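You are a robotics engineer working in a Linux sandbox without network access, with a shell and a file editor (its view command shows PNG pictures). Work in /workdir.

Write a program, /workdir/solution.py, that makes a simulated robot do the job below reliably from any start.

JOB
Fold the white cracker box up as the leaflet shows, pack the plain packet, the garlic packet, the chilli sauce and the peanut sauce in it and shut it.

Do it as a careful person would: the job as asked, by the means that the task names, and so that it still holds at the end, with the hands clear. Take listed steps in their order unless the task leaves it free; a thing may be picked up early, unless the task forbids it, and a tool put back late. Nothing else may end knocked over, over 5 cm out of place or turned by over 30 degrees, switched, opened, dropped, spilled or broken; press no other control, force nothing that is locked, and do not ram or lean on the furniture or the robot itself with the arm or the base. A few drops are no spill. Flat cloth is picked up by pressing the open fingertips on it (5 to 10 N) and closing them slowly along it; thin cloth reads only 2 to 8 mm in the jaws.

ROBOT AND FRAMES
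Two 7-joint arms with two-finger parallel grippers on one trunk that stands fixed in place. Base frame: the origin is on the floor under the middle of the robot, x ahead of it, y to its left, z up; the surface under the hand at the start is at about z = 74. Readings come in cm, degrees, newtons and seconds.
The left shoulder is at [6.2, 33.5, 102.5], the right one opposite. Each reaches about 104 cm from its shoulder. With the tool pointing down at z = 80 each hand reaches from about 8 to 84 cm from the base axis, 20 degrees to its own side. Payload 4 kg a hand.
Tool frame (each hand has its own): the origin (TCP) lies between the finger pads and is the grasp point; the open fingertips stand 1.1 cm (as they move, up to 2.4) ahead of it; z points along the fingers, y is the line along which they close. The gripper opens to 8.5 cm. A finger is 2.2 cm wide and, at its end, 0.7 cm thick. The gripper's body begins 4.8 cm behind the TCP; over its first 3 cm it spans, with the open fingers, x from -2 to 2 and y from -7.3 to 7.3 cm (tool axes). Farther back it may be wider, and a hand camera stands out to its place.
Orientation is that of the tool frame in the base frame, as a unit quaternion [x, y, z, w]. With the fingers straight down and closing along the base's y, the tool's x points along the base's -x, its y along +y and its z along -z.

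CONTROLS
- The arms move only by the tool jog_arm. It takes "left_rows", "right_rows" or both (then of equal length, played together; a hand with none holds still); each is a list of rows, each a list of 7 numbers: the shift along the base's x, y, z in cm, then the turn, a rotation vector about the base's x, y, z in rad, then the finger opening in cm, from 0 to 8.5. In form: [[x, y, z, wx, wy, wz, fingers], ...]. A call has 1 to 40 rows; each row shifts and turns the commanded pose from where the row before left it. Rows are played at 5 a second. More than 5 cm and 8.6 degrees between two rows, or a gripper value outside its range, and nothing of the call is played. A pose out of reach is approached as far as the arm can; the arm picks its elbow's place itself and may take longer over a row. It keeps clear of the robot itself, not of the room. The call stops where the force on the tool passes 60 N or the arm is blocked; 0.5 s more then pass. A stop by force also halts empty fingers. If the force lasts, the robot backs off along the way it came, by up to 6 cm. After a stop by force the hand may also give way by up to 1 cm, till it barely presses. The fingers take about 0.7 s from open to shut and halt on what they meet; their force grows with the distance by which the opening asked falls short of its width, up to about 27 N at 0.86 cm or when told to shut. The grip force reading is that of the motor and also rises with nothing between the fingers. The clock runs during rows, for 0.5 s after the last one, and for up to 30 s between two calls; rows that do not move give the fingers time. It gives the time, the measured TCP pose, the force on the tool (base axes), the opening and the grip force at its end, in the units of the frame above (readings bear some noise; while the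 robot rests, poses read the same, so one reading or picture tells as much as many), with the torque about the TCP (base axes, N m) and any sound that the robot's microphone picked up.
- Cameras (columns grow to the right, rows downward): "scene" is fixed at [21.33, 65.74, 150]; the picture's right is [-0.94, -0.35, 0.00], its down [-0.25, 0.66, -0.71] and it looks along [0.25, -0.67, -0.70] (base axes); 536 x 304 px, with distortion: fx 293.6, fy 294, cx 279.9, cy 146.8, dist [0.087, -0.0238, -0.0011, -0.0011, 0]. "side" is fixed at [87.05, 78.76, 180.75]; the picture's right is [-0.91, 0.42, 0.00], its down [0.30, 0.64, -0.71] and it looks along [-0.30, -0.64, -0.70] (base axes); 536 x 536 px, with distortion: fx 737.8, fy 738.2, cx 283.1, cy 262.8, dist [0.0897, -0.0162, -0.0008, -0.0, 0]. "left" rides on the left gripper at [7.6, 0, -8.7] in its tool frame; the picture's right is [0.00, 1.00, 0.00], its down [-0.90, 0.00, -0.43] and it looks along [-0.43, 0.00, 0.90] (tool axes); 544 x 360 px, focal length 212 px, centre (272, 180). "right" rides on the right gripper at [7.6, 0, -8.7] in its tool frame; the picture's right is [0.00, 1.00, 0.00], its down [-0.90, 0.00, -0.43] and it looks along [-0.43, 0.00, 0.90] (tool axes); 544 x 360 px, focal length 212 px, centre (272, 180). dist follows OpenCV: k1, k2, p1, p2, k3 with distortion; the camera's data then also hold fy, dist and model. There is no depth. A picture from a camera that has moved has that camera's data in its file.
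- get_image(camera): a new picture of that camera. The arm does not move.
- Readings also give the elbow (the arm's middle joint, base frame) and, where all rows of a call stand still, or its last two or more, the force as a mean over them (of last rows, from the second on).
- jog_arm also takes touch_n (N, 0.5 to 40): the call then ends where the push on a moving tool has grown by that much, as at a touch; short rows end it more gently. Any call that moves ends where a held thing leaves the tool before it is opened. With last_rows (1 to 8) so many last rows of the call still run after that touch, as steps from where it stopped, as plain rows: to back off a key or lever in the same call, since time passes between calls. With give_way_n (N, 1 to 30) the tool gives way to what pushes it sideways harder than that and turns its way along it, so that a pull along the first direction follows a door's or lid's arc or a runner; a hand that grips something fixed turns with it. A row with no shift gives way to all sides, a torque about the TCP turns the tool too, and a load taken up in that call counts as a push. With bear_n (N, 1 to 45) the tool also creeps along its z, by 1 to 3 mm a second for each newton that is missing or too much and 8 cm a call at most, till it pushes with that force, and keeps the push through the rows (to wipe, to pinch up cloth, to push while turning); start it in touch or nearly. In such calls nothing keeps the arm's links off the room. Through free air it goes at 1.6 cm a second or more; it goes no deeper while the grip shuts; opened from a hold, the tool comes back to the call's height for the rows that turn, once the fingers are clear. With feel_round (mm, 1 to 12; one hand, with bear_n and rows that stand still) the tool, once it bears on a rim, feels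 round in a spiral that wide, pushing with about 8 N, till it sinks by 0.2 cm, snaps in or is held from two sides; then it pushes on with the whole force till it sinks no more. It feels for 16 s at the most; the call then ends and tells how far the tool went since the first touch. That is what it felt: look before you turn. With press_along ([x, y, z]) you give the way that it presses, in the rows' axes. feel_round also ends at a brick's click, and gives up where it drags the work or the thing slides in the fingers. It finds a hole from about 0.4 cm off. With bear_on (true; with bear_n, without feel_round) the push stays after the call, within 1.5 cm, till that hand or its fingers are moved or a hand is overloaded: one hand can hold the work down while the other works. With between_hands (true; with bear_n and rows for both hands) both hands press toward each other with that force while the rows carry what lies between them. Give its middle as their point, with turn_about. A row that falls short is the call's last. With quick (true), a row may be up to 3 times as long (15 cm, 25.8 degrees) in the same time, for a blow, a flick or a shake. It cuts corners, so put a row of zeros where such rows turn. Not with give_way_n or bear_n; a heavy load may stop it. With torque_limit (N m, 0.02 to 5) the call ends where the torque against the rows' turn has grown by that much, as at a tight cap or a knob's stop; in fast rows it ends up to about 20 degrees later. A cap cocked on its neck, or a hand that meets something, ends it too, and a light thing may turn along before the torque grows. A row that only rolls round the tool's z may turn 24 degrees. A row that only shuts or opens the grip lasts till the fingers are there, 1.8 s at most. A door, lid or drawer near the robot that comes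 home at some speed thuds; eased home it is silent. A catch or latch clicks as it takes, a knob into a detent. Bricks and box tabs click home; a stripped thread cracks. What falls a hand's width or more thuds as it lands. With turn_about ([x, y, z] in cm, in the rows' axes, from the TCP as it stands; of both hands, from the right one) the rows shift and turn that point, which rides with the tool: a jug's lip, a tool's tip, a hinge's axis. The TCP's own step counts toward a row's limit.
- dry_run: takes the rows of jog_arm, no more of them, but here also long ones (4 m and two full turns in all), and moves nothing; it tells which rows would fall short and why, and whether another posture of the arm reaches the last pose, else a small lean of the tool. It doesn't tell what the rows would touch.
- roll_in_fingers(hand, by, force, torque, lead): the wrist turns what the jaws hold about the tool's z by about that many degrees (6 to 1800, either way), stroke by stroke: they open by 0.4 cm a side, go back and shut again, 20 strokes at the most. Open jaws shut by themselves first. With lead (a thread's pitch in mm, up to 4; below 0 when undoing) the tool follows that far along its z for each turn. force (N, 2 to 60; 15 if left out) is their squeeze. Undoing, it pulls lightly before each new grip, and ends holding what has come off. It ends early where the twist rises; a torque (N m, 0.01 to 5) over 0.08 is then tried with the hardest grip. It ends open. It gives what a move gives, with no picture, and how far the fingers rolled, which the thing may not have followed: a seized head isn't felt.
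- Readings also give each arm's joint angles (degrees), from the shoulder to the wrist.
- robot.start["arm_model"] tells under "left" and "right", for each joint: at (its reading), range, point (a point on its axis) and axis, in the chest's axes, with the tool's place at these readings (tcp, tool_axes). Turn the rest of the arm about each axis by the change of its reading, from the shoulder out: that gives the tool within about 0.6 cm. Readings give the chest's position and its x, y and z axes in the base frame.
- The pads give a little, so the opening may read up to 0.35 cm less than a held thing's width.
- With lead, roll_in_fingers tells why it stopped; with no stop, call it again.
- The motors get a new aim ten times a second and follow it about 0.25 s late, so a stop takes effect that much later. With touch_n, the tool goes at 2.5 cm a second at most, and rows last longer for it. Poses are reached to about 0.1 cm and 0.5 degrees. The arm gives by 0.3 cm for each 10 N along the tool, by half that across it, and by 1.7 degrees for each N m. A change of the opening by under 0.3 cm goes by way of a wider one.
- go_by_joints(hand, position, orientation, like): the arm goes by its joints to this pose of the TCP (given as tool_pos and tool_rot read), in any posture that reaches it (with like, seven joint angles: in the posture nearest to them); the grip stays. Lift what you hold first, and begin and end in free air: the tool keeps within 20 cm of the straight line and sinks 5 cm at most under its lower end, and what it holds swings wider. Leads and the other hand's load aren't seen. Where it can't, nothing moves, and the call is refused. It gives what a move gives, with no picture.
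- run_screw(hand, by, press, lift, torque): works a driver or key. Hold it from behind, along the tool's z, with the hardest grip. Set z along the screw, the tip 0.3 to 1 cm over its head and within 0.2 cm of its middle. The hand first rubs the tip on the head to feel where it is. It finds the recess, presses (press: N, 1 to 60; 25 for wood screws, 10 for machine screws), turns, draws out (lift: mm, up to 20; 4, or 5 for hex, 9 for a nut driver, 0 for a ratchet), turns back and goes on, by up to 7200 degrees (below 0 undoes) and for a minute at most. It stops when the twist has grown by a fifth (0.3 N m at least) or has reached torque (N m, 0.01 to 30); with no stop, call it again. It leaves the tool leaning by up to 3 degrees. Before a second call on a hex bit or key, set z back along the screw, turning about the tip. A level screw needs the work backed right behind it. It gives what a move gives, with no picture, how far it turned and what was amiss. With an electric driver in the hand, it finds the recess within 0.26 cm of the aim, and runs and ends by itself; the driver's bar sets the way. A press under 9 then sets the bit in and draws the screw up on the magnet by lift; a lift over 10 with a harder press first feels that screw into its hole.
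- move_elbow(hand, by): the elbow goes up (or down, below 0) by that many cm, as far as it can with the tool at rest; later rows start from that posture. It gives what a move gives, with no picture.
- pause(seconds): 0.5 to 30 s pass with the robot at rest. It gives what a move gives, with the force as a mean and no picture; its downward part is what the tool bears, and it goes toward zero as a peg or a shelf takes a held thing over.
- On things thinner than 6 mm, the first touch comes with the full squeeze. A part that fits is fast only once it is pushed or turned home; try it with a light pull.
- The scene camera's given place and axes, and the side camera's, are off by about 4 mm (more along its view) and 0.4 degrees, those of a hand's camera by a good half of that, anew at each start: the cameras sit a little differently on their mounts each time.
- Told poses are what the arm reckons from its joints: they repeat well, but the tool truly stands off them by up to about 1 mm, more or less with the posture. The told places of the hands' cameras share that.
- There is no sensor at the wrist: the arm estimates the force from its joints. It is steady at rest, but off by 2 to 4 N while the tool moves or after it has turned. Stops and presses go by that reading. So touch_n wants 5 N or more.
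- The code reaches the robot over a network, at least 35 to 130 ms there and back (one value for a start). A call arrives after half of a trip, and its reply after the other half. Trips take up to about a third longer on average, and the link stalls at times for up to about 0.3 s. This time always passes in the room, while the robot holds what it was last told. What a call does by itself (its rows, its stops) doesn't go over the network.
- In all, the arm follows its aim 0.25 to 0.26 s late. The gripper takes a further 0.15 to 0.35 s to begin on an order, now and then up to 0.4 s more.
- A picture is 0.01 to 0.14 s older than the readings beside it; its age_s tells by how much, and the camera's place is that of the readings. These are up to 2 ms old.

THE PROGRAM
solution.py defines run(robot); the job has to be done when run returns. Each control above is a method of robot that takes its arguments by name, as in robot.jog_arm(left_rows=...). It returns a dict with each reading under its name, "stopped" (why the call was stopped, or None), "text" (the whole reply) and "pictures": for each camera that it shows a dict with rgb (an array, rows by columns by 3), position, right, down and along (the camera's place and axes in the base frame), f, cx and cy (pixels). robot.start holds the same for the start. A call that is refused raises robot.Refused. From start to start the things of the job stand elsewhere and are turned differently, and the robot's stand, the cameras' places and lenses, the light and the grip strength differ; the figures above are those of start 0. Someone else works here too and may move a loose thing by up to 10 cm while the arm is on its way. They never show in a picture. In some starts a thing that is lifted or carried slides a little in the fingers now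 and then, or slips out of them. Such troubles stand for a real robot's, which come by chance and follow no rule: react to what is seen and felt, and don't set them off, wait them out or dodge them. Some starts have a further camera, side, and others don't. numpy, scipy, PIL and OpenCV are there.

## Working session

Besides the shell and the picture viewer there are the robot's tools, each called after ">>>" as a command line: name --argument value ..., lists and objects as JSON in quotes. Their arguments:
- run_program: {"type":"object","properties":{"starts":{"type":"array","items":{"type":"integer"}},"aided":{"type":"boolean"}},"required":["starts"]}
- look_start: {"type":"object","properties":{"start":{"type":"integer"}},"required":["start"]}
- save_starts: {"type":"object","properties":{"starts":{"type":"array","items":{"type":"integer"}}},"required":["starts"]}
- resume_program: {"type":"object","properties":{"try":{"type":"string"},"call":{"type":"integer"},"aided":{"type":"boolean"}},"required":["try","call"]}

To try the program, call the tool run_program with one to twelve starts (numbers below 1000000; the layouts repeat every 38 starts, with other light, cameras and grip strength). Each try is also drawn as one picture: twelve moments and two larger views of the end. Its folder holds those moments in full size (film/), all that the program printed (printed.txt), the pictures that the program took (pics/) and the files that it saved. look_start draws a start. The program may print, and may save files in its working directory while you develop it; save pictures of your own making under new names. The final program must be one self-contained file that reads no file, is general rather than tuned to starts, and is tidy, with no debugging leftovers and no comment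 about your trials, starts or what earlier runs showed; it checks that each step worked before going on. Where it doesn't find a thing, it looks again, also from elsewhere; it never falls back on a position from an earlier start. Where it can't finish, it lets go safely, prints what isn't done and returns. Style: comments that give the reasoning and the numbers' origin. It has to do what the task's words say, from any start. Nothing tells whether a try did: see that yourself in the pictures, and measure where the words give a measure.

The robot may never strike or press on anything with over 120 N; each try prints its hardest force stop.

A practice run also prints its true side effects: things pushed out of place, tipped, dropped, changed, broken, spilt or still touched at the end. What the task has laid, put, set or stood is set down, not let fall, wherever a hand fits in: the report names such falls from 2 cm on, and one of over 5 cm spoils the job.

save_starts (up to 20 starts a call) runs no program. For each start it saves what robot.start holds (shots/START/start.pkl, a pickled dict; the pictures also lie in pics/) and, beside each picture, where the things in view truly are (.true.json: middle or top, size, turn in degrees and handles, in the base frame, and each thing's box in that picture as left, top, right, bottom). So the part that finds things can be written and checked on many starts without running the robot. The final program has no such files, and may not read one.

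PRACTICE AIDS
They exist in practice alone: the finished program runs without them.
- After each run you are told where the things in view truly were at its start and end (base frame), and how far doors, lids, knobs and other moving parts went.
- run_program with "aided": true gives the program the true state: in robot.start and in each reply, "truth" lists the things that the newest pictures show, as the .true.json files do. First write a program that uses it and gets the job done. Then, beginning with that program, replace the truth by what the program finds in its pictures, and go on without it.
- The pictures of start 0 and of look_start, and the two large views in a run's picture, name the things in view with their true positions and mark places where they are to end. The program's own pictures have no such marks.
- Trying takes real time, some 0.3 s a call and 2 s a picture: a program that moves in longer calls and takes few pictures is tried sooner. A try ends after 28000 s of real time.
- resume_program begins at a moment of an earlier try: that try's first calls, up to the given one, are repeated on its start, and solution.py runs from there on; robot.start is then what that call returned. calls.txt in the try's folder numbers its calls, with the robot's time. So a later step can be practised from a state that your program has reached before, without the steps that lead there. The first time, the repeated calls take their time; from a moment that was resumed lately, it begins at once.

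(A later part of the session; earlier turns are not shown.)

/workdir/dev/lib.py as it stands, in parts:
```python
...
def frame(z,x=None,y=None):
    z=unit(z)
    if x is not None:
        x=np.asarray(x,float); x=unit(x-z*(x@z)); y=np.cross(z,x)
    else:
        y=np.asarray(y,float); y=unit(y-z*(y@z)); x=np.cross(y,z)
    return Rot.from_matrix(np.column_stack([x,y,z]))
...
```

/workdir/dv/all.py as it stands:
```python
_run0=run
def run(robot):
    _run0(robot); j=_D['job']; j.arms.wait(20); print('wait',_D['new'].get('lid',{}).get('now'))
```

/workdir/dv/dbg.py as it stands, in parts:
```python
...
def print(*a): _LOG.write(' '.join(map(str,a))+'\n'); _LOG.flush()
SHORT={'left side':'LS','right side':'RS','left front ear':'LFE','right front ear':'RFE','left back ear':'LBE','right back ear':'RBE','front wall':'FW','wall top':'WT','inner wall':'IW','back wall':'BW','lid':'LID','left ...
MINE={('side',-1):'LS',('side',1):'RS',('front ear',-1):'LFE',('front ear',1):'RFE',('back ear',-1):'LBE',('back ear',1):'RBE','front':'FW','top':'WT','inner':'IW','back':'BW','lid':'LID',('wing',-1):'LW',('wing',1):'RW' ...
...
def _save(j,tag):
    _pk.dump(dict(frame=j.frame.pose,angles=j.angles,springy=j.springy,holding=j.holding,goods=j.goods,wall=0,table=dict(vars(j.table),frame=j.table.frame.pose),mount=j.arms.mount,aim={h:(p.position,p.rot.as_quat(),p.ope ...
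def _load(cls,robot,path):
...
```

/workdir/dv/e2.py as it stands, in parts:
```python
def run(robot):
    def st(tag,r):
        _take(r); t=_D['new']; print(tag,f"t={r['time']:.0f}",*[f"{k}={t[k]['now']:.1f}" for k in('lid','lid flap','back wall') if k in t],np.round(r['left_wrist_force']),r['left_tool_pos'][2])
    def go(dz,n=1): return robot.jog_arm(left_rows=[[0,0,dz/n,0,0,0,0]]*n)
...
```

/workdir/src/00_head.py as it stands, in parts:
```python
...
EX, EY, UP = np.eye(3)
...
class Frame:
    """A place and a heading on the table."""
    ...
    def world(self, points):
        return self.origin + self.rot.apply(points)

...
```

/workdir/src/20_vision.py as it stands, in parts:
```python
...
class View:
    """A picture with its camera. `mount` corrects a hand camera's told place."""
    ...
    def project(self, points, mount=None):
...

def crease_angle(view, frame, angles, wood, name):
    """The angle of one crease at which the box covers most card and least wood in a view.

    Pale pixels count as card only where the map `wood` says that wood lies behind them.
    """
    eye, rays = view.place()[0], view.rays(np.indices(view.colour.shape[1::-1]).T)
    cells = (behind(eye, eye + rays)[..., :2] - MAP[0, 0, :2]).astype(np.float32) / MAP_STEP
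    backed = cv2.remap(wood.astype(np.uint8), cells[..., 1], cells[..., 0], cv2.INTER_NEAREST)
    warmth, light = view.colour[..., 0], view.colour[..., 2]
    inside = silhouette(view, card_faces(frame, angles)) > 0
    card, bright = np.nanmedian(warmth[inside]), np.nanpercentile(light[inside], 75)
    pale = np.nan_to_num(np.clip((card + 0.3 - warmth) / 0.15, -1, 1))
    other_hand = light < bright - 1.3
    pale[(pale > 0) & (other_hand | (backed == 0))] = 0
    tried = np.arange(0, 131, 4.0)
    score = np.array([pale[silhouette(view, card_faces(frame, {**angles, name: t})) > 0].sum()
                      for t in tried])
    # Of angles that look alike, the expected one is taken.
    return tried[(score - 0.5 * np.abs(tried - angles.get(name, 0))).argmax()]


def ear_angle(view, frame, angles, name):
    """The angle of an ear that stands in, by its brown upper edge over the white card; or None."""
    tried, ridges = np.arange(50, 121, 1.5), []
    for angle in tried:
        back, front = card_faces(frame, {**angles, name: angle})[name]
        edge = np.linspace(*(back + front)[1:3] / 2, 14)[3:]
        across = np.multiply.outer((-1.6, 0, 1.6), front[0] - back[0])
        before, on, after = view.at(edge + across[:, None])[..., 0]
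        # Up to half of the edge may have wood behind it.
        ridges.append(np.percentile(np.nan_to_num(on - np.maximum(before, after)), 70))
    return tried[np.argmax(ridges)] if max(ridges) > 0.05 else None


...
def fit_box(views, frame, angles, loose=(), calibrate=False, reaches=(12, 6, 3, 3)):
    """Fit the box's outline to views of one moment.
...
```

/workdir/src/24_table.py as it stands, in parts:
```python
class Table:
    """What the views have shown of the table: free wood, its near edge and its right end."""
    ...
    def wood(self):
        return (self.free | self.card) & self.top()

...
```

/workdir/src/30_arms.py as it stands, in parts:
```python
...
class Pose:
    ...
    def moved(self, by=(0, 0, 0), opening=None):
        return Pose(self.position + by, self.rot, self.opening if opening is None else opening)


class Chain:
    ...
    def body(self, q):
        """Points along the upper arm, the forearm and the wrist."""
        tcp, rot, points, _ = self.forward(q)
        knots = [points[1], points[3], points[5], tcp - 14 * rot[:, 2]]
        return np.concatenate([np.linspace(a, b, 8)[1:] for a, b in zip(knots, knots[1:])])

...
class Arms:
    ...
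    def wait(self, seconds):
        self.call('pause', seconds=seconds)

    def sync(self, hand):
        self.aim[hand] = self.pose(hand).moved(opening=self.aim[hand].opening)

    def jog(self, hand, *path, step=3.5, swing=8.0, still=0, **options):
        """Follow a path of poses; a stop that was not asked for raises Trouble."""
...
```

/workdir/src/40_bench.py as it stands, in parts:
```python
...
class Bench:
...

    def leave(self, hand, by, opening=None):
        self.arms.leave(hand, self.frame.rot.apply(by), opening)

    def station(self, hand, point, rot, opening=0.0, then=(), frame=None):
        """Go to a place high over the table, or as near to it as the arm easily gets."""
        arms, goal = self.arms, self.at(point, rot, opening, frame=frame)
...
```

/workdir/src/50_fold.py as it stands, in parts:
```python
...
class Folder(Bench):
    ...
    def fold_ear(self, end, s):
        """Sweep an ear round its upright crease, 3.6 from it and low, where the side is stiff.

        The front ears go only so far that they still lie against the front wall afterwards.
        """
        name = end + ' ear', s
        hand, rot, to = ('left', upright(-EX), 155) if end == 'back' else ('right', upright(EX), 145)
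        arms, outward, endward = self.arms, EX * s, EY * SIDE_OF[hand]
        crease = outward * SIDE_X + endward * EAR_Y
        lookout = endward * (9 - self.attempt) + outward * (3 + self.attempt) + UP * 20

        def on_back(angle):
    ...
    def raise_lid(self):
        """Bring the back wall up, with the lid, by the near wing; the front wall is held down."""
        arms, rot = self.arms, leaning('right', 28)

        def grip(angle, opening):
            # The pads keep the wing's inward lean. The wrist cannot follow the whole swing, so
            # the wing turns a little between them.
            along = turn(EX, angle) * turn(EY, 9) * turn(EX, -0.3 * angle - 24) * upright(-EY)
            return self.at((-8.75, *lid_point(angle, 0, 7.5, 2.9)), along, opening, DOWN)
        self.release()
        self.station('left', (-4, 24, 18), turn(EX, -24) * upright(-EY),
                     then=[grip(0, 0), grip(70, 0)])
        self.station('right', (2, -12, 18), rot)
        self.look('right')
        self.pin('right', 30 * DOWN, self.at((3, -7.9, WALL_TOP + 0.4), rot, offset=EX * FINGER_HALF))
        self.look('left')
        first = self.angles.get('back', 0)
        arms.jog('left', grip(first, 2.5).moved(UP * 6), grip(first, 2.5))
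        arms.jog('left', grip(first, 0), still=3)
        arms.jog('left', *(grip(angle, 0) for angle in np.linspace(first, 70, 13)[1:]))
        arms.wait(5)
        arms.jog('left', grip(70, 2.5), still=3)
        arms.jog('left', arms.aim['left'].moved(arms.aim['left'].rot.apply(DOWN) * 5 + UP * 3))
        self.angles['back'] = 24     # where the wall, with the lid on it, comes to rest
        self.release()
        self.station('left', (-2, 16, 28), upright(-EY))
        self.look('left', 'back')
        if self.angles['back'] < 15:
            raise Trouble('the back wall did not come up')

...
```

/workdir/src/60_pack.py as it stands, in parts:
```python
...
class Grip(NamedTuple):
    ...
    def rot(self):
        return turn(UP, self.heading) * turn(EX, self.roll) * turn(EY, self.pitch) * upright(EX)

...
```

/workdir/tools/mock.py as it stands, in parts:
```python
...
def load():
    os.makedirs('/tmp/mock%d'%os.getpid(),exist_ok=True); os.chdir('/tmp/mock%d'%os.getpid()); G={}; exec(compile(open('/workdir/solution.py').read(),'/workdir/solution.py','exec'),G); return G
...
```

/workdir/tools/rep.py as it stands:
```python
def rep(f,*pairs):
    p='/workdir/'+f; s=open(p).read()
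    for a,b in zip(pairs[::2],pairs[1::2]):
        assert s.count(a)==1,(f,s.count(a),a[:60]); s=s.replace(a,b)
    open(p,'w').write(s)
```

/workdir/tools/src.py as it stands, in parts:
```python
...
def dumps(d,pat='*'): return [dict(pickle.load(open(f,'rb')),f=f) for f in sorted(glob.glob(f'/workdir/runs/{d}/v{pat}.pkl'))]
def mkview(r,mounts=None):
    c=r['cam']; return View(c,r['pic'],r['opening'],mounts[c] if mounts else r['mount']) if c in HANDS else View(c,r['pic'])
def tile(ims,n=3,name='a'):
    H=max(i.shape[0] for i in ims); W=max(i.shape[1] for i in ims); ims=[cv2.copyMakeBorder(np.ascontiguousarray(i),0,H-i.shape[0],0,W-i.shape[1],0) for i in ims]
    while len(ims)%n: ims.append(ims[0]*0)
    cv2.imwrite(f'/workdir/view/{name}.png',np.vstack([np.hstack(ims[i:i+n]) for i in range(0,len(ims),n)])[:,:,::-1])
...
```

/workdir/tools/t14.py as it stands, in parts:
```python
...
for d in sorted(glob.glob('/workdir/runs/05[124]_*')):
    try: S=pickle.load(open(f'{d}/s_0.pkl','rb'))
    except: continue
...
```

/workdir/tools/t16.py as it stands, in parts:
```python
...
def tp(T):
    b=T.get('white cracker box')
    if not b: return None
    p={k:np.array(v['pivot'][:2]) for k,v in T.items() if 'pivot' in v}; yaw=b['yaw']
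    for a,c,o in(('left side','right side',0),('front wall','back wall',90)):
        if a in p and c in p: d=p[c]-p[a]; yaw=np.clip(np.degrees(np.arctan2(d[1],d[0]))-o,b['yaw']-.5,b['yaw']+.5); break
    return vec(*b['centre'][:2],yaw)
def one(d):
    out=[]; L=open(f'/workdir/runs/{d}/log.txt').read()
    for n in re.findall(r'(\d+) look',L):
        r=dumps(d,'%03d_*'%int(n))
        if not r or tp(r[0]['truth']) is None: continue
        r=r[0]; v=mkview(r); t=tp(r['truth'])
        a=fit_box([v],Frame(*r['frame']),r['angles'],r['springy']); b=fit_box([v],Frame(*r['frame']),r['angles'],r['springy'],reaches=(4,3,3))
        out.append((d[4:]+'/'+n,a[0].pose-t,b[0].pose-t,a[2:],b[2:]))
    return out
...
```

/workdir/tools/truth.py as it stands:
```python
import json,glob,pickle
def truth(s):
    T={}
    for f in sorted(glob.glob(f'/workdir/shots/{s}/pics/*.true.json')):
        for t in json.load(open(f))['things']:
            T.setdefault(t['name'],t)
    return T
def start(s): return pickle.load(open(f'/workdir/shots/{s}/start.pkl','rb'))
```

```bash
cd /workdir && export OMP_NUM_THREADS=1 OPENBLAS_NUM_THREADS=1 && python3 - <<'E'
import sys; sys.path.insert(0,'tools')
from rep import rep
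rep('src/30_arms.py',
'''    def leave(self, hand, by, opening=None):
        """Move out of a contact. The commanded pose lies up to 2 deeper than the measured one."""
        self.sync(hand)
        self.jog(hand, self.aim[hand].moved(by, opening))
''','''    def leave(self, hand, by, **options):
        """Move out of a contact. The commanded pose lies up to 2 deeper than the measured one."""
        self.sync(hand)
        self.jog(hand, self.aim[hand].moved(by), **options)
''')
rep('src/40_bench.py',
'''    def leave(self, hand, by, opening=None):
        self.arms.leave(hand, self.frame.rot.apply(by), opening)
''','''    def leave(self, hand, by, **options):
        self.arms.leave(hand, self.frame.rot.apply(by), **options)
''')
rep('src/50_fold.py',
'''        arms.wait(5)
        self.leave('left', UP * 3)
''','''        arms.wait(8)
        # Only the flap's friction holds the lid: let go at once, it would fly up by some degrees.
        self.leave('left', UP * 3.4, step=0.2)
''')
E
grep -n "leave(" src/*.py | cut -c1-120
cat > tools/t17.py <<'E'
from src import *
import re,os,inspect,sys
SRC=open('/workdir/src/20_vision.py').read(); body=SRC[SRC.index('def crease_angle'):SRC.index('def ear_angle')]
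key="    pale[(pale > 0) & (other_hand | (backed == 0))] = 0\n"
exec(body.replace('def crease_angle','def c1').replace(key,"    parts = cv2.connectedComponents((inside | (pale > 0)).astype(np.uint8), connectivity=4)[1]\n    pale[(pale > 0) & (other_hand | (backed == 0) | (parts != parts[inside][0]))] = 0\n"))
exec(body.replace('def crease_angle','def c2').replace(key,key+"    pale[pale < 0] *= 3\n"))
M={'LS':(('side',-1),'left side'),'RS':(('side',1),'right side'),'FW':('front','front wall'),'BW':('back','back wall'),'LID':('lid','lid'),'LW':(('wing',-1),'left lid wing'),'RW':(('wing',1),'right lid wing'),'FL':('flap','lid flap')}
R={}
for d in sorted(glob.glob('/workdir/runs/0[67][73]_start*')):
    if not os.path.exists(d+'/s_0.pkl') or d[14:17] not in('067','073'): continue
    t=Table(); vars(t).update(pickle.load(open(d+'/s_0.pkl','rb'))['table']); t.frame=Frame(*t.frame)
    for n,k in re.findall(r'(\d+) look . .* ([A-Z]+)~',open(d+'/log.txt').read()):
        r=dumps(os.path.basename(d),'%03d_*'%int(n))[0]; v=mkview(r); nm,tn=M[k]
        if tn not in r['T']: continue
        f,a,m,s=max((fit_box([v],Frame(*r['frame']),r['angles'],r['springy'],reaches=q) for q in ((12,6,3,3),(4,3,3))),key=lambda x:x[2])
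        R.setdefault(k,[]).append([c(v,f,a,t.wood(),nm)-r['T'][tn]['now'] for c in (crease_angle,c1,c2)])
for k,x in R.items():
    for c in np.array(x).T: print(k,np.round(c).astype(int))
E
cd tools && time python3 t17.py
```

```text
src/30_arms.py:167:    def leave(self, hand, by, **options):
src/40_bench.py:46:    def leave(self, hand, by, **options):
src/40_bench.py:47:        self.arms.leave(hand, self.frame.rot.apply(by), **options)
src/50_fold.py:24:        self.leave(hand, outward * 4.2 + UP)
src/50_fold.py:48:        self.leave('left', UP * 2.5 + outward * 0.6)
src/50_fold.py:252:        self.leave('right', UP * 4)
src/50_fold.py:339:        self.leave('right', UP * 2.5 - EY * 0.5)
src/50_fold.py:340:        self.leave('right', UP * 3 - EY * 6)
src/50_fold.py:345:        self.leave('left', UP * 3.4, step=0.2)
src/60_pack.py:190:        self.leave('right', self.frame.rot.inv().apply(end.rot.apply(DOWN)) * 7)
LS [-1 -1 -1 -1 -2 -1 -1 -1 -1 -1 -1 -1 -1]
LS [-1 -1 -1 -1 -2 -1 -1 -1 -1 -1 -1 -1 -1]
LS [-5 -5 -1 -1 -2 -1 -1 -1 -1 -1 -1 -1 -1]
RS [3 3 4 3 4 3 3 3 3 3 3 3 4]
RS [3 3 4 3 4 3 3 3 3 3 3 3 4]
RS [3 3 4 3 4 3 3 3 3 3 3 3 4]
FW [5 6 5 4 6 7 5 7 6 6 6 5 7]
FW [5 6 5 4 6 7 5 7 6 6 6 5 7]
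FW [5 6 5 4 6 7 5 7 6 6 6 5 7]
RW [3 3 3 3 3 3 3 3 3 3 3 3]
RW [3 3 3 3 3 3 3 3 3 3 3 3]
RW [3 7 3 3 3 7 3 3 7 7 3 7]
LW [-13 -13 -13 -13  -1  -1 -13  -1 -13  -5 -13 -13]
LW [-13 -13 -13 -13  -1  -1 -13  -1 -13  -5 -13 -13]
LW [-13 -13 -13 -13  -1  -1 -13  -1  -1  -5 -13 -13]
FL [10  8  9  8  8  8  9  8  8  8  8  7]
FL [10  8  9  8  8  8  9  8  8  8  8  7]
FL [10  8  9  8  8  8  9  8  8  8  8  7]
BW [-4 -5 -3 -6 -1 -7 -3 -5 -7 -2 -5 -7]
BW [-4 -5 -3 -6 -1 -7 -3 -5 -7 -2 -5 -7]
BW [-4 -9 -7 -6 -5 -7 -7 -5 -7 -6 -5 -7]
LID [  0  -1   0  -1   0   0  -5  -1   0   0  -1 -47 -49 -53 -49 -54]
LID [ 0 -1  0 -1  0  0 -5 -1  0  0 -1  1 -1 -1 -1 -2]
LID [ 0 -1  0 -1  0  0 -1 -1  0  0 -1  1 -1 -1 -1 -2]
real	0m49.158s
user	0m47.407s
sys	0m1.023s
```

```bash
cd /workdir && python3 - <<'E'
import sys; sys.path.insert(0,'tools')
from rep import rep
rep('src/20_vision.py',
'''    Pale pixels count as card only where the map `wood` says that wood lies behind them.
''','''    Pale pixels count as card only where they join the box and the map `wood` says that wood lies
    behind them: the leaflet is as pale.
''',
'''    pale = np.nan_to_num(np.clip((card + 0.3 - warmth) / 0.15, -1, 1))
    other_hand = light < bright - 1.3
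    pale[(pale > 0) & (other_hand | (backed == 0))] = 0
''','''    pale = np.nan_to_num(np.clip((card + 0.3 - warmth) / 0.15, -2, 1))
    parts = cv2.connectedComponents((inside | (pale > 0)).astype(np.uint8), connectivity=4)[1]
    other_hand = light < bright - 1.3
    pale[(pale > 0) & (other_hand | (backed == 0) | (parts != parts[inside].max(initial=0)))] = 0
''')
E
cat src/26_goods.py; sed -n '/^def search_box/,/^def crease_angle/p' src/20_vision.py; cat tools/kmock.py
```

```text
# ---------------------------------------------------------------------------------------
# The goods. Colours are (warmth, redness) less those of the wood, as read off pictures.
# ---------------------------------------------------------------------------------------

PLAIN, GARLIC, CHILLI, PEANUT = 'plain packet', 'garlic packet', 'chilli sauce', 'peanut sauce'
PACKETS, CUPS = (PLAIN, GARLIC), (CHILLI, PEANUT)
GOODS_HEIGHT = 3.4
PACKET_HALF = vec(5.0, 2.5)
CUP_RADIUS = 2.4


def packet_corners(pose, base=0.0):
    corners = [(x, y, base + z) for x in (-1, 1) for y in (-1, 1) for z in (0, GOODS_HEIGHT)]
    return Frame(*pose).world(np.array(corners) * (*PACKET_HALF, 1))


def outline(name, pose):
    """Corners of a polygon round one of the goods on the table."""
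    if name in PACKETS:
        return packet_corners(pose)[[0, 2, 6, 4]]
    return Frame(*pose).world([(*vec(*cs(a)) * CUP_RADIUS, 0) for a in range(0, 360, 30)])


def patches(view, wood, name):
    """Outlines, in pixels, of what may be the yellow or the green packet.

    Shadows beside a packet take on its colour, and glare bleaches it, so no one threshold does.
    """
    warmth, redness, light = np.moveaxis(np.nan_to_num(view.colour - wood), -1, 0)
    hue = (light > -1.8) & (warmth > 0.15 if name == PLAIN else warmth < -0.1)
    plain, strong = hue & (redness < -0.13), hue & (redness < -0.24)
    glare = (light > 0.45) | (warmth < -0.35) & (light > -0.3)
    for mask in (plain, strong, plain | glare):
        mask = cv2.morphologyEx(mask.astype(np.uint8), cv2.MORPH_OPEN, np.ones((2, 2)),
                                anchor=(0, 0))
        mask = cv2.morphologyEx(mask, cv2.MORPH_CLOSE, np.ones((7, 7)))
        for contour in cv2.findContours(mask, cv2.RETR_EXTERNAL, cv2.CHAIN_APPROX_NONE)[0]:
            inside = cv2.fillPoly(np.zeros_like(mask), [contour], 1) > 0
            if inside.sum() > 70 and plain[inside].mean() > 0.4:
                yield contour[:, 0] + 0.75


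def find_packet(view, wood, name, base=0.0):
    """(pose, doubt) of a packet; doubt is the misfit of its outline in cm."""
    eye = view.place()[0]
    ways = np.array([cs(angle) for angle in range(0, 360, 10)]).T
    best = None, np.inf
    for pixels in patches(view, wood, name):
        rays = view.rays(pixels)
        if rays[:, 2].max() > -0.2:
            continue
        flat = behind(eye, eye + rays, TABLE_Z + base + 0.7 * GOODS_HEIGHT)[:, :2]
        middle, (first, second), yaw = cv2.minAreaRect(flat.astype(np.float32))
        extent = (pixels @ ways).max(0)
        scale = np.linalg.norm(eye - (*middle, TABLE_Z)) / view.focal[0]

        def misses(pose):
            corners = np.nan_to_num(view.project(packet_corners(pose, base)))
            return ((corners @ ways).max(0) - extent) * scale
        fit = least_squares(misses, (*middle, yaw + 90 * (second > first)), x_scale=(1, 1, 10),
                            loss='soft_l1', f_scale=0.2)
        doubt = np.sqrt(np.mean(fit.fun ** 2))
        if doubt < min(best[1], 1.5):
            best = vec(*fit.x[:2], wrap(fit.x[2], 180)), doubt
    return best


def find_cups(view, wood, around, span, base=0.0):
    """{name: (pose, contrast)} of the cups within `span` of a point, found by their white rims."""
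    step = 0.2
    offsets = np.arange(-span, span + 0.01, step)
    grid = np.dstack(np.meshgrid(around[0] + offsets, around[1] + offsets,
                                 TABLE_Z + base + GOODS_HEIGHT, indexing='ij'))
    colour = view.at(grid) - wood
    white = (colour[..., 2] - colour[..., 0]).astype(np.float32)
    rows, columns = np.indices(white.shape, np.float32)

    def ring(values, radius):
        return np.array([cv2.remap(values, columns + np.float32(s * radius / step),
                                   rows + np.float32(c * radius / step), cv2.INTER_LINEAR,
                                   borderValue=np.nan) for c, s in map(cs, range(0, 360, 18))])
    # On the table a rim stands out from the wood round it; in the box, from its own lid.
    rim = np.max([ring(white, CUP_RADIUS - inset) for inset in (0.05, 0.2, 0.35)], axis=0)
    rise = np.nan_to_num(rim - ring(white, CUP_RADIUS + (-0.9 if base else 0.5)))
    # A rim must stand out nearly all round, and its lid must be red or brown.
    score = np.percentile(rise, 20, axis=0)
    lid = cv2.blur(np.nan_to_num(colour, nan=-9).astype(np.float32), (13, 13))
    score[(lid[..., 0] < -0.3) | (lid[..., 1] < -0.07)] = 0
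    found = {}
    while score.max() > (0.58 if base else 0.25):    # rims reach about 1.2 and 0.7
        i, j = np.unravel_index(score.argmax(), score.shape)
        apart = np.hypot(rows - i, columns - j) * step
        weight = np.clip(rise.mean(0) - 0.7 * rise[:, i, j].mean(), 0, None) * (apart < 0.8)
        middle = (grid[..., :2] * weight[..., None]).sum((0, 1)) / weight.sum()
        name = CHILLI if lid[i, j, 1] > 0.1 else PEANUT     # about 0.28 and 0.0
        found.setdefault(name, (vec(*middle, 0), score[i, j]))
        score[apart < 2 * CUP_RADIUS - 0.4] = 0
    return found


def find_goods(view, wood, around, span, base=0.0):
    """{name: pose} of the goods that a view shows whole."""
    found = {name: pose for name, (pose, _) in find_cups(view, wood, around, span, base).items()}
    for name in PACKETS:
        pose, doubt = find_packet(view, wood, name, base)
        if doubt < 0.6:
            found[name] = pose
    return found
def search_box(view, frame, angles, turns, within):
    """Rough pose of the box so far round `frame`, and how well it matches (0 to 1).

    Tries the headings `turns` off that of `frame`, with the outline that the box shows there.
    """
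    warmth = view.at(MAP + UP * CARD)[::2, ::2, 0]
    known = np.isfinite(warmth)
    if known.sum() < 500:
        return frame, 0.0
    low, high = np.percentile(warmth[known], (12, 85))
    pale = np.nan_to_num(np.clip(2.5 * ((low + high) / 2 - warmth) / (high - low), -1, 1))
    reach, best = 37, (frame, 0.0)  # the blank with its border lies within 37 of the origin
    pale = np.pad(pale.astype(np.float32), reach)
    middle, eye = np.array(MAP_X.shape) // 4, view.place()[0]
    shift = MAP[2 * middle[0], 2 * middle[1]] - frame.origin
    for yaw in frame.yaw + turns:
        faces = card_faces(Frame(*frame.origin[:2], yaw), angles)
        inside = paint(behind(eye, both[1], TABLE_Z + CARD) + shift for both in faces.values())
        border = grown(inside, 2.5) - inside
        # Card inside and wood all round weigh the same, so a white wall scores nothing.
        pattern = cv2.blur(inside / inside.sum() - border / border.sum(), (2, 2))[::2, ::2] * 2
        pattern = pattern[middle[0] - reach:middle[0] + reach + 1,
                          middle[1] - reach:middle[1] + reach + 1]
        score = cv2.matchTemplate(pale, pattern.astype(np.float32), cv2.TM_CCORR)
        score[np.linalg.norm(MAP[::2, ::2] - frame.origin, axis=2) > within] = 0
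        i, j = np.unravel_index(score.argmax(), score.shape)
        if score[i, j] > best[1]:
            best = Frame(*MAP[2 * i, 2 * j, :2], wrap(yaw)), float(score[i, j])
    return best


def silhouette(view, faces):
    mask = np.zeros(view.colour.shape[:2], np.uint8)
    for both in faces.values():
        corners = view.project(both.reshape(-1, 3))
        if np.isfinite(corners).all():
            hull = cv2.convexHull(np.round(corners.clip(-5000, 5000) * 16).astype(np.int32))
            cv2.fillConvexPoly(mask, hull, 1, shift=4)
    return mask


def crease_angle(view, frame, angles, wood, name):
"""kinematics-only dry run of solution.py: python3 tools/kmock.py STARTS"""
import sys; sys.path.insert(0,'/workdir/tools')
from mock import *
from multiprocessing import Pool
def handpts(p,R,g):
    L=[(0,0,1.5,1.2),(0,0,-1,1.5)]+[(0,y,-5,2.5) for y in(-3,3)]+[(0,y,-9,3.7) for y in(-2.7,2.7)]+[(7.6,0,-10,2.5),(0,0,-14,4.5),(0,0,-20,4.5),(0,0,-26,5)]
    L=np.array(L,float); return p+L[:,:3]@R.T,L[:,3]
def one(n):
    G=load(); m=Mock(n,G); m.heard='heard: click, click'; out=[]
    T=m.T; b=T['white cracker box']
    G['fit_box']=lambda v,f,a,*x,**k:(f,dict(a),100,100); G['_D']['fit']=(0,0)
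    G['crease_angle']=lambda v,f,a,w,n,*x:a.get(n,0)
    G['ear_angle']=lambda *a:88
    G['find_goods']=lambda *a,**k:{**{n:np.r_[T[n]['centre'][:2],T[n]['yaw']] for n in G['PACKETS']+G['CUPS'] if n in T},**(G['_D']['job'].goods if G['_D']['job'] else {}),**placed}
    pk=G['Packer'].pack
    def pack(j,*a): m.grip=1; pk(j,*a); m.grip=0
    sd=G['Packer'].set_down; placed={}
    def set_down(j,name,end): sd(j,name,end); placed[name]=np.r_[j.frame.world((*G['SLOTS'][name],0))[:2],j.frame.yaw]
    G['Packer'].set_down=set_down
    G['Packer'].pack=pack; m.grip=0
    add=G['Table'].add
    G['Table'].add=lambda s,v,f,**k: add(s,v,f) if any(v.told is p for p in m.start['pictures'].values()) else None
    fb=G['Table'].find_borders
    def find(s,f):
        fb(s,f); x,y,h=s.frame.pose
        if n%38!=1: y=-49.5 if y>-52 else -54.5 if y>-57 else -59.5; s.frame=G['Frame'](max(x,29.5),y,0)
        s.clutter=s.frame.local(G['MAP'])[...,1]>90; W['end']=(y if n%38!=1 else -49.5,0); s.colour.setdefault('right',0)
    G['Table'].find_borders=find
    def pin(j,h,push,*path): j.arms.jog(h,*path); j.holding=h
    G['Bench'].pin=pin
    if 'mock_setup' in G: G['mock_setup'](m)
    W=dict(apart=(99,0),wall=(99,0),lim=(99,''),miss=(0,0))
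    def watch(h):
        pts={}
        for k in m.H:
            p,R,P,_=m.K[k].forward(m.q[k]); a,r=handpts(p,R,m.g[k]); bd=m.K[k].body(m.q[k])[4:17]
            pts[k]=(np.vstack([a,bd]),np.r_[r,[6]*len(bd)])
        (a,r),(c,s)=pts['left'],pts['right']
        d=(np.linalg.norm(a[:,None]-c,axis=2)-r[:,None]-s).min(); N=G['_D']['n']
        W['apart']=min(W['apart'],(round(d,1),N))
        nrm=np.array([0,1.]) if n%38!=1 else np.array([-.707,.707])
        if N>3: W['wall']=min(W['wall'],(round((pts[h][0][:,:2]@nrm-pts[h][1]).min()-W['end'][0],1),N))
        K=m.K[h]
        if N>8: W['lim']=min(W['lim'],(round(np.degrees(np.minimum(m.q[h]-K.limit[:,0],K.limit[:,1]-m.q[h])).min()),f'{N}{h[0]}{np.degrees(m.q[h]).round().astype(int).tolist()}'.replace(' ','')))
    m.watch=watch
    rep=m.reply
    def reply(stopped=None):
        for h in m.H: W['miss']=max(W['miss'],(round(np.linalg.norm(m.K[h].forward(m.q[h])[0]-m.cmd[h][0]),1),G['_D']['n']))
        r=rep(stopped)
        if m.grip: r['right_opening']=max(r['right_opening'],4.8)
        return r
    m.reply=reply
    G['run'](m); L=open('log.txt').read().split('\n'); open(f'/tmp/kmock{n}.txt','w').write('\n'.join(l for l in L if 'TEXT' not in l))
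    bp=' ; '.join(l.split('best_place')[1].strip() for l in L if 'best_place' in l)
    bad=[l for l in L if 'Could not' in l or 'Error' in l]
    return f"{n} t{m.t:.0f} c{m.calls} "+' '.join(f'{k}{v[0]:g}@{v[1]}' for k,v in W.items())+f" | {bp} {bad[:1] or ''}"
if __name__=='__main__':
    ids=list(map(int,sys.argv[1:])) or range(38)
    with Pool(min(len(ids),os.cpu_count()),maxtasksperchild=1) as p: print('\n'.join(p.map(one,ids,1)))
```

View /workdir/runs/073_start39/film.png

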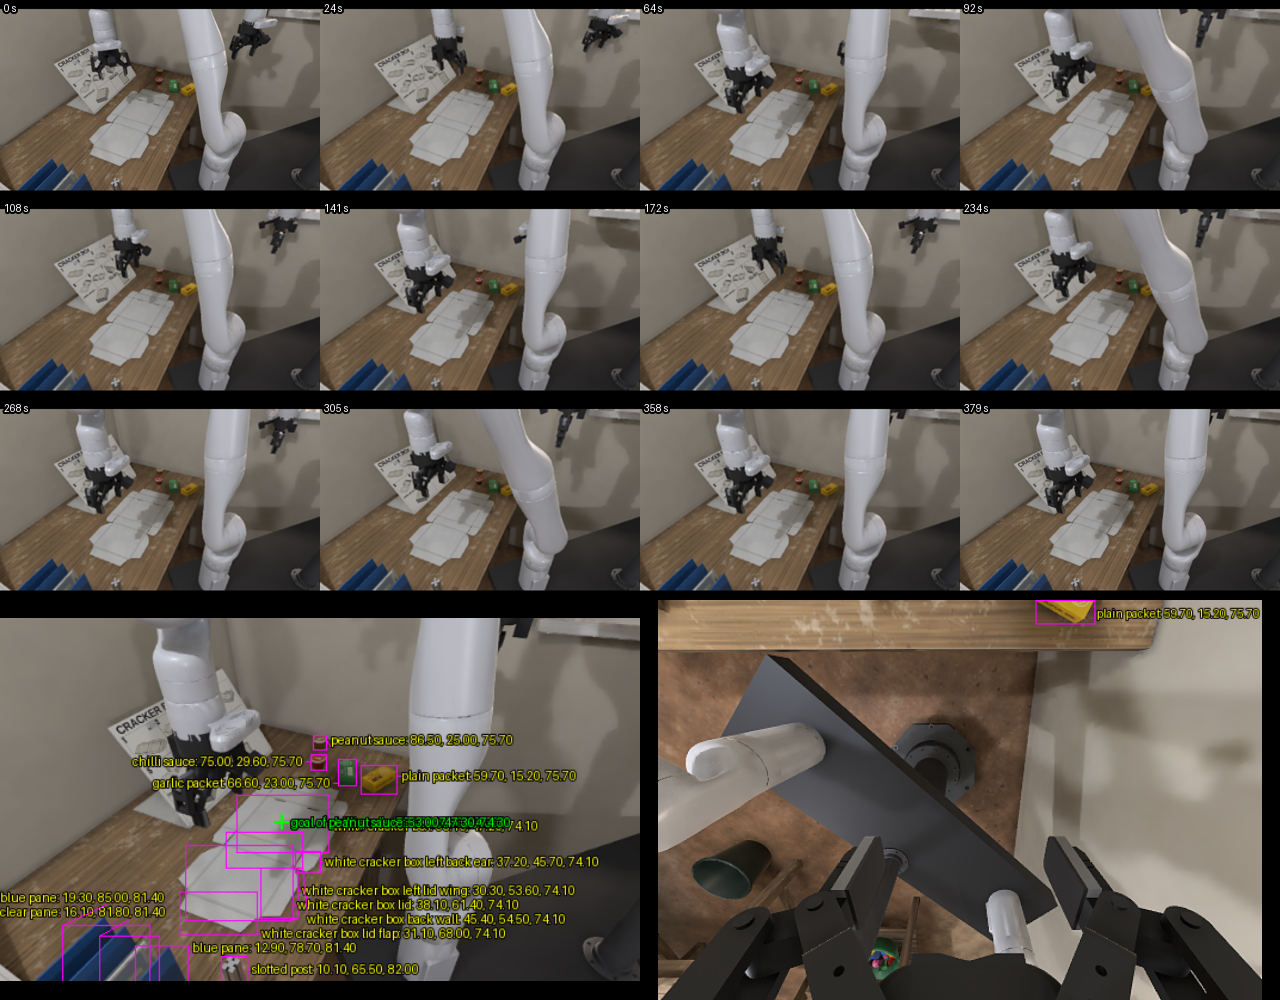

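```bash
cd /workdir && export OMP_NUM_THREADS=1 OPENBLAS_NUM_THREADS=1 && cp -r src src_v1 && ls runs/073_start39/*.pkl | head -12 && cat tools/mock.py && cat > tools/t12.py <<'E'
from src import *
S=start(1) if 0 else pickle.load(open('/workdir/shots/1/start.pkl','rb'))
ds=dumps('073_start39')[:6]
F=Frame(0,0,45); U,V=np.meshgrid(np.arange(115,15,-.25),np.arange(55,-60,-.25),indexing='ij'); G=F.world(np.dstack([U,V,0*U]).reshape(-1,3)).reshape(*U.shape,3)
ims=[]
vs=[View(c,p,8.5) for c,p in S['pictures'].items() if c in('scene','side')]+[mkview(r) for r in ds if r['cam']=='left']
for v in vs[:4]:
    px=np.nan_to_num(v.project(G),nan=-9).astype(np.float32); im=cv2.remap(v.told['rgb'],px[...,0],px[...,1],cv2.INTER_LINEAR)
    for u in range(20,115,10): cv2.putText(im,str(u),(0,int((115-u)*4)),0,.35,(0,255,255)); im[int((115-u)*4),::6]=(0,255,255)
    for w in range(-50,55,10): cv2.putText(im,str(w),(int((55-w)*4),395),0,.35,(0,255,255)); im[::6,int((55-w)*4)]=(0,255,255)
    ims.append(im)
tile(ims,2)
for k in S:
    if k.startswith(('left_tool','right_tool','left_j','right_j','chest')): print(k,S[k])
print(S['arm_model']['right']['range'])
E
cd tools && python3 t12.py
```

```text
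runs/073_start39/v006_left.pkl
runs/073_start39/v009_left.pkl
runs/073_start39/v012_left.pkl
runs/073_start39/v015_right.pkl
runs/073_start39/v018_right.pkl
runs/073_start39/v019_right.pkl
runs/073_start39/v021_right.pkl
runs/073_start39/v023_right.pkl
runs/073_start39/v029_left.pkl
runs/073_start39/v032_left.pkl
runs/073_start39/v035_left.pkl
runs/073_start39/v038_right.pkl
"""kinematic mock: python3 tools/mock.py STARTS..  (runs solution.py in /tmp)"""
import sys,os,pickle,copy,numpy as np,cv2
sys.path.insert(0,'/workdir/tools')
from truth import truth,start
from scipy.spatial.transform import Rotation as Rot
class Mock:
    class Refused(Exception): pass
    def __init__(s,n,G):
        s.G=G; s.n=n; s.start=start(n); s.T=truth(n); s.t=0; s.H=('left','right')
        s.K={h:G['Chain'](s.start,h) for h in s.H}; s.q={h:np.radians(s.start[h+'_joint angles']) for h in s.H}
        s.cmd={h:s.K[h].forward(s.q[h])[:2] for h in s.H}; s.g={h:8.5 for h in s.H}; s.F={h:np.zeros(3) for h in s.H}; s.calls=0; s.watch=lambda h:None; s.render=None; s.heard=''
    def reply(s,stopped=None):
        r=dict(stopped=stopped,text=s.heard,time=round(s.t,1),pictures={}); s.calls+=1
        for h in s.H:
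            p,R,P,_=s.K[h].forward(s.q[h])
            r.update({h+'_tool_pos':p,h+'_tool_rot':Rot.from_matrix(R).as_quat(),h+'_opening':s.g[h],h+'_wrist_force':s.F[h],h+'_grip_force':0,h+'_joint angles':np.degrees(s.q[h]).round(2).tolist(),h+'_elbow':P[3].round(1)})
        return r
    def track(s,h):
        K=s.K[h]; p,Rm=s.cmd[h]; q=s.q[h].copy()
        for i in range(12):
            x,R,P,A=K.forward(q); e=np.r_[(p-x)/30,Rot.from_matrix(Rm@R.T).as_rotvec()]
            if np.abs(e).max()<3e-4: break
            J=np.vstack([np.cross(A,x-P).T/30,A.T]); dq=J.T@np.linalg.solve(J@J.T+1e-4*np.eye(6),e)
            q=np.clip(q+dq*min(1,0.15/np.abs(dq).max()),K.limit[:,0],K.limit[:,1])
        s.q[h]=q; s.watch(h)
    def jog_arm(s,left_rows=None,right_rows=None,**o):
        for h,rows in(('left',left_rows),('right',right_rows)):
            if rows is None: continue
            assert 1<=len(rows)<=40; s.t+=0.2*len(rows)+0.6
            for r in rows:
                assert np.linalg.norm(r[:3])<=5 and np.degrees(np.linalg.norm(r[3:6]))<=8.6 and 0<=r[6]<=8.5,r
                p,R=s.cmd[h]; s.cmd[h]=(p+r[:3],Rot.from_rotvec(r[3:6]).as_matrix()@R); s.g[h]=r[6]; s.track(h)
            s.F[h]=np.zeros(3)
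            if 'bear_n' in o:
                d=np.array(o['press_along']); s.F[h]=-d*o['bear_n']; p,R=s.cmd[h]; s.cmd[h]=(p+d*0.6,R); s.track(h)
        return s.reply()
    def go_by_joints(s,hand,position,orientation,like):
        q0=s.q[hand]; q1=np.radians(like); s.t+=1+np.degrees(np.abs(q1-q0).max())/35
        for t in np.linspace(0,1,15): s.q[hand]=q0+(q1-q0)*t; s.watch(hand)
        s.cmd[hand]=(np.array(position),Rot.from_quat(orientation).as_matrix()); s.track(hand); return s.reply()
    def pause(s,seconds): assert .5<=seconds<=30; s.t+=seconds; return s.reply()
    def get_image(s,camera):
        c=dict(s.start['pictures'][camera])
        if camera in s.H:
            p,R,_,_=s.K[camera].forward(s.q[camera]); c.update(position=p+R@(7.6,0,-8.7),right=R@(0,1,0),down=R@(-.9033,0,-.429),along=R@(-.429,0,.9033))
        if s.render: c['rgb']=s.render(c)
        return dict(stopped=None,text='',pictures={camera:c})
def load():
    os.makedirs('/tmp/mock%d'%os.getpid(),exist_ok=True); os.chdir('/tmp/mock%d'%os.getpid()); G={}; exec(compile(open('/workdir/solution.py').read(),'/workdir/solution.py','exec'),G); return G
if __name__=='__main__':
    for n in map(int,sys.argv[1:]):
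        G=load(); m=Mock(n,G); G['run'](m); print(n,m.t,m.calls); print(open('log.txt').read())
left_tool_pos [47.24, 58.55, 103.04]
left_tool_rot [0.0, 1.0, 0.001, 0.0]
left_joint angles [-7.4, 27.8, 40.2, 78.3, -17.8, 80.2, -132.8]
right_tool_pos [37.31, 5.19, 97.41]
right_tool_rot [0.0, 1.0, 0.0, 0.0]
right_joint angles [50.6, 28.3, 0.2, 82.5, -0.1, 69.2, 129.6]
chest position [-0.01, 0.01, 102.48]
chest axes [[1.0, 0.0, 0.0], [0.0, 1.0, 0.0], [0.0, 0.0, 1.0]]
[[-175.0, 175.0], [-126.0, 126.0], [-175.0, 175.0], [2.0, 145.0], [-175.0, 175.0], [-117.0, 117.0], [-175.0, 175.0]]
```

View /workdir/view/a.png

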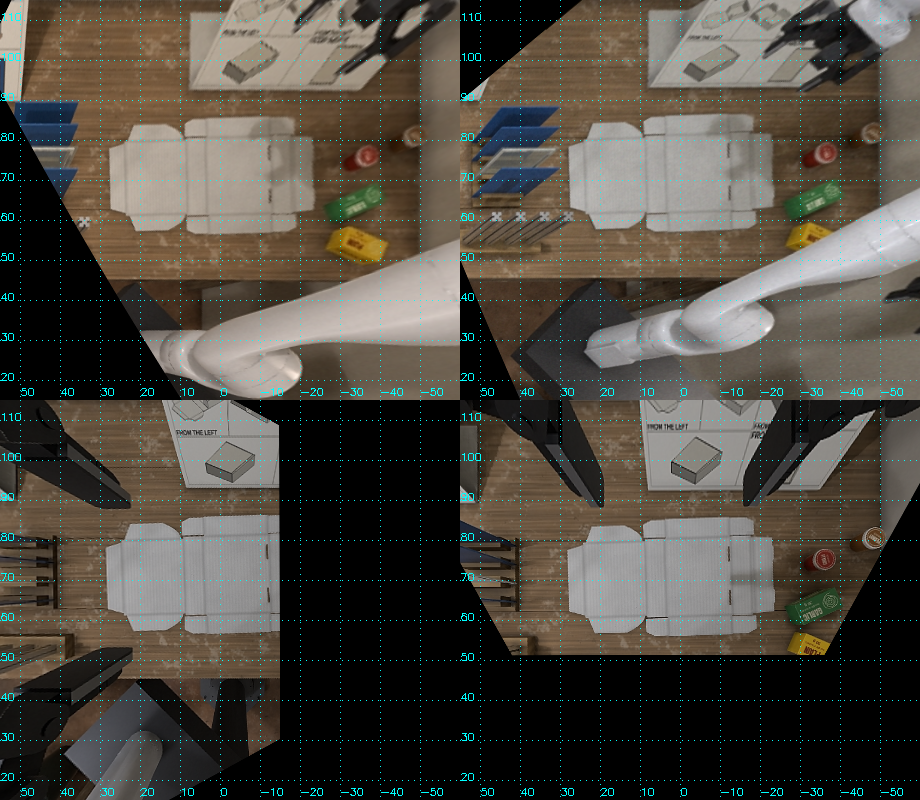

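```bash
cd /workdir && export OMP_NUM_THREADS=1 OPENBLAS_NUM_THREADS=1
./build all.py && python3 tools/kmock.py 2 23 | cut -c1-260
```

```text
2 t597 c272 apart2.7@34 wall8.2@133 lim13@12r[78,32,92,97,-32,85,-162] miss0@327 end-49.5@0 | 59,6,-6 -> 50,4,0 ; 50,4,0 -> 51,-7,0 ['Could not roll the front wall over and lock it: the fingers missed the inner wall.']
23 t574 c270 apart2.7@34 wall6.6@132 lim0@12r[74,21,74,97,-20,78,-175] miss0@325 end-49.5@0 | 44,5,-3 -> 41,4,-3 ; 41,4,-3 -> 47,-7,0 ['Could not roll the front wall over and lock it: the fingers missed the inner wall.']
```

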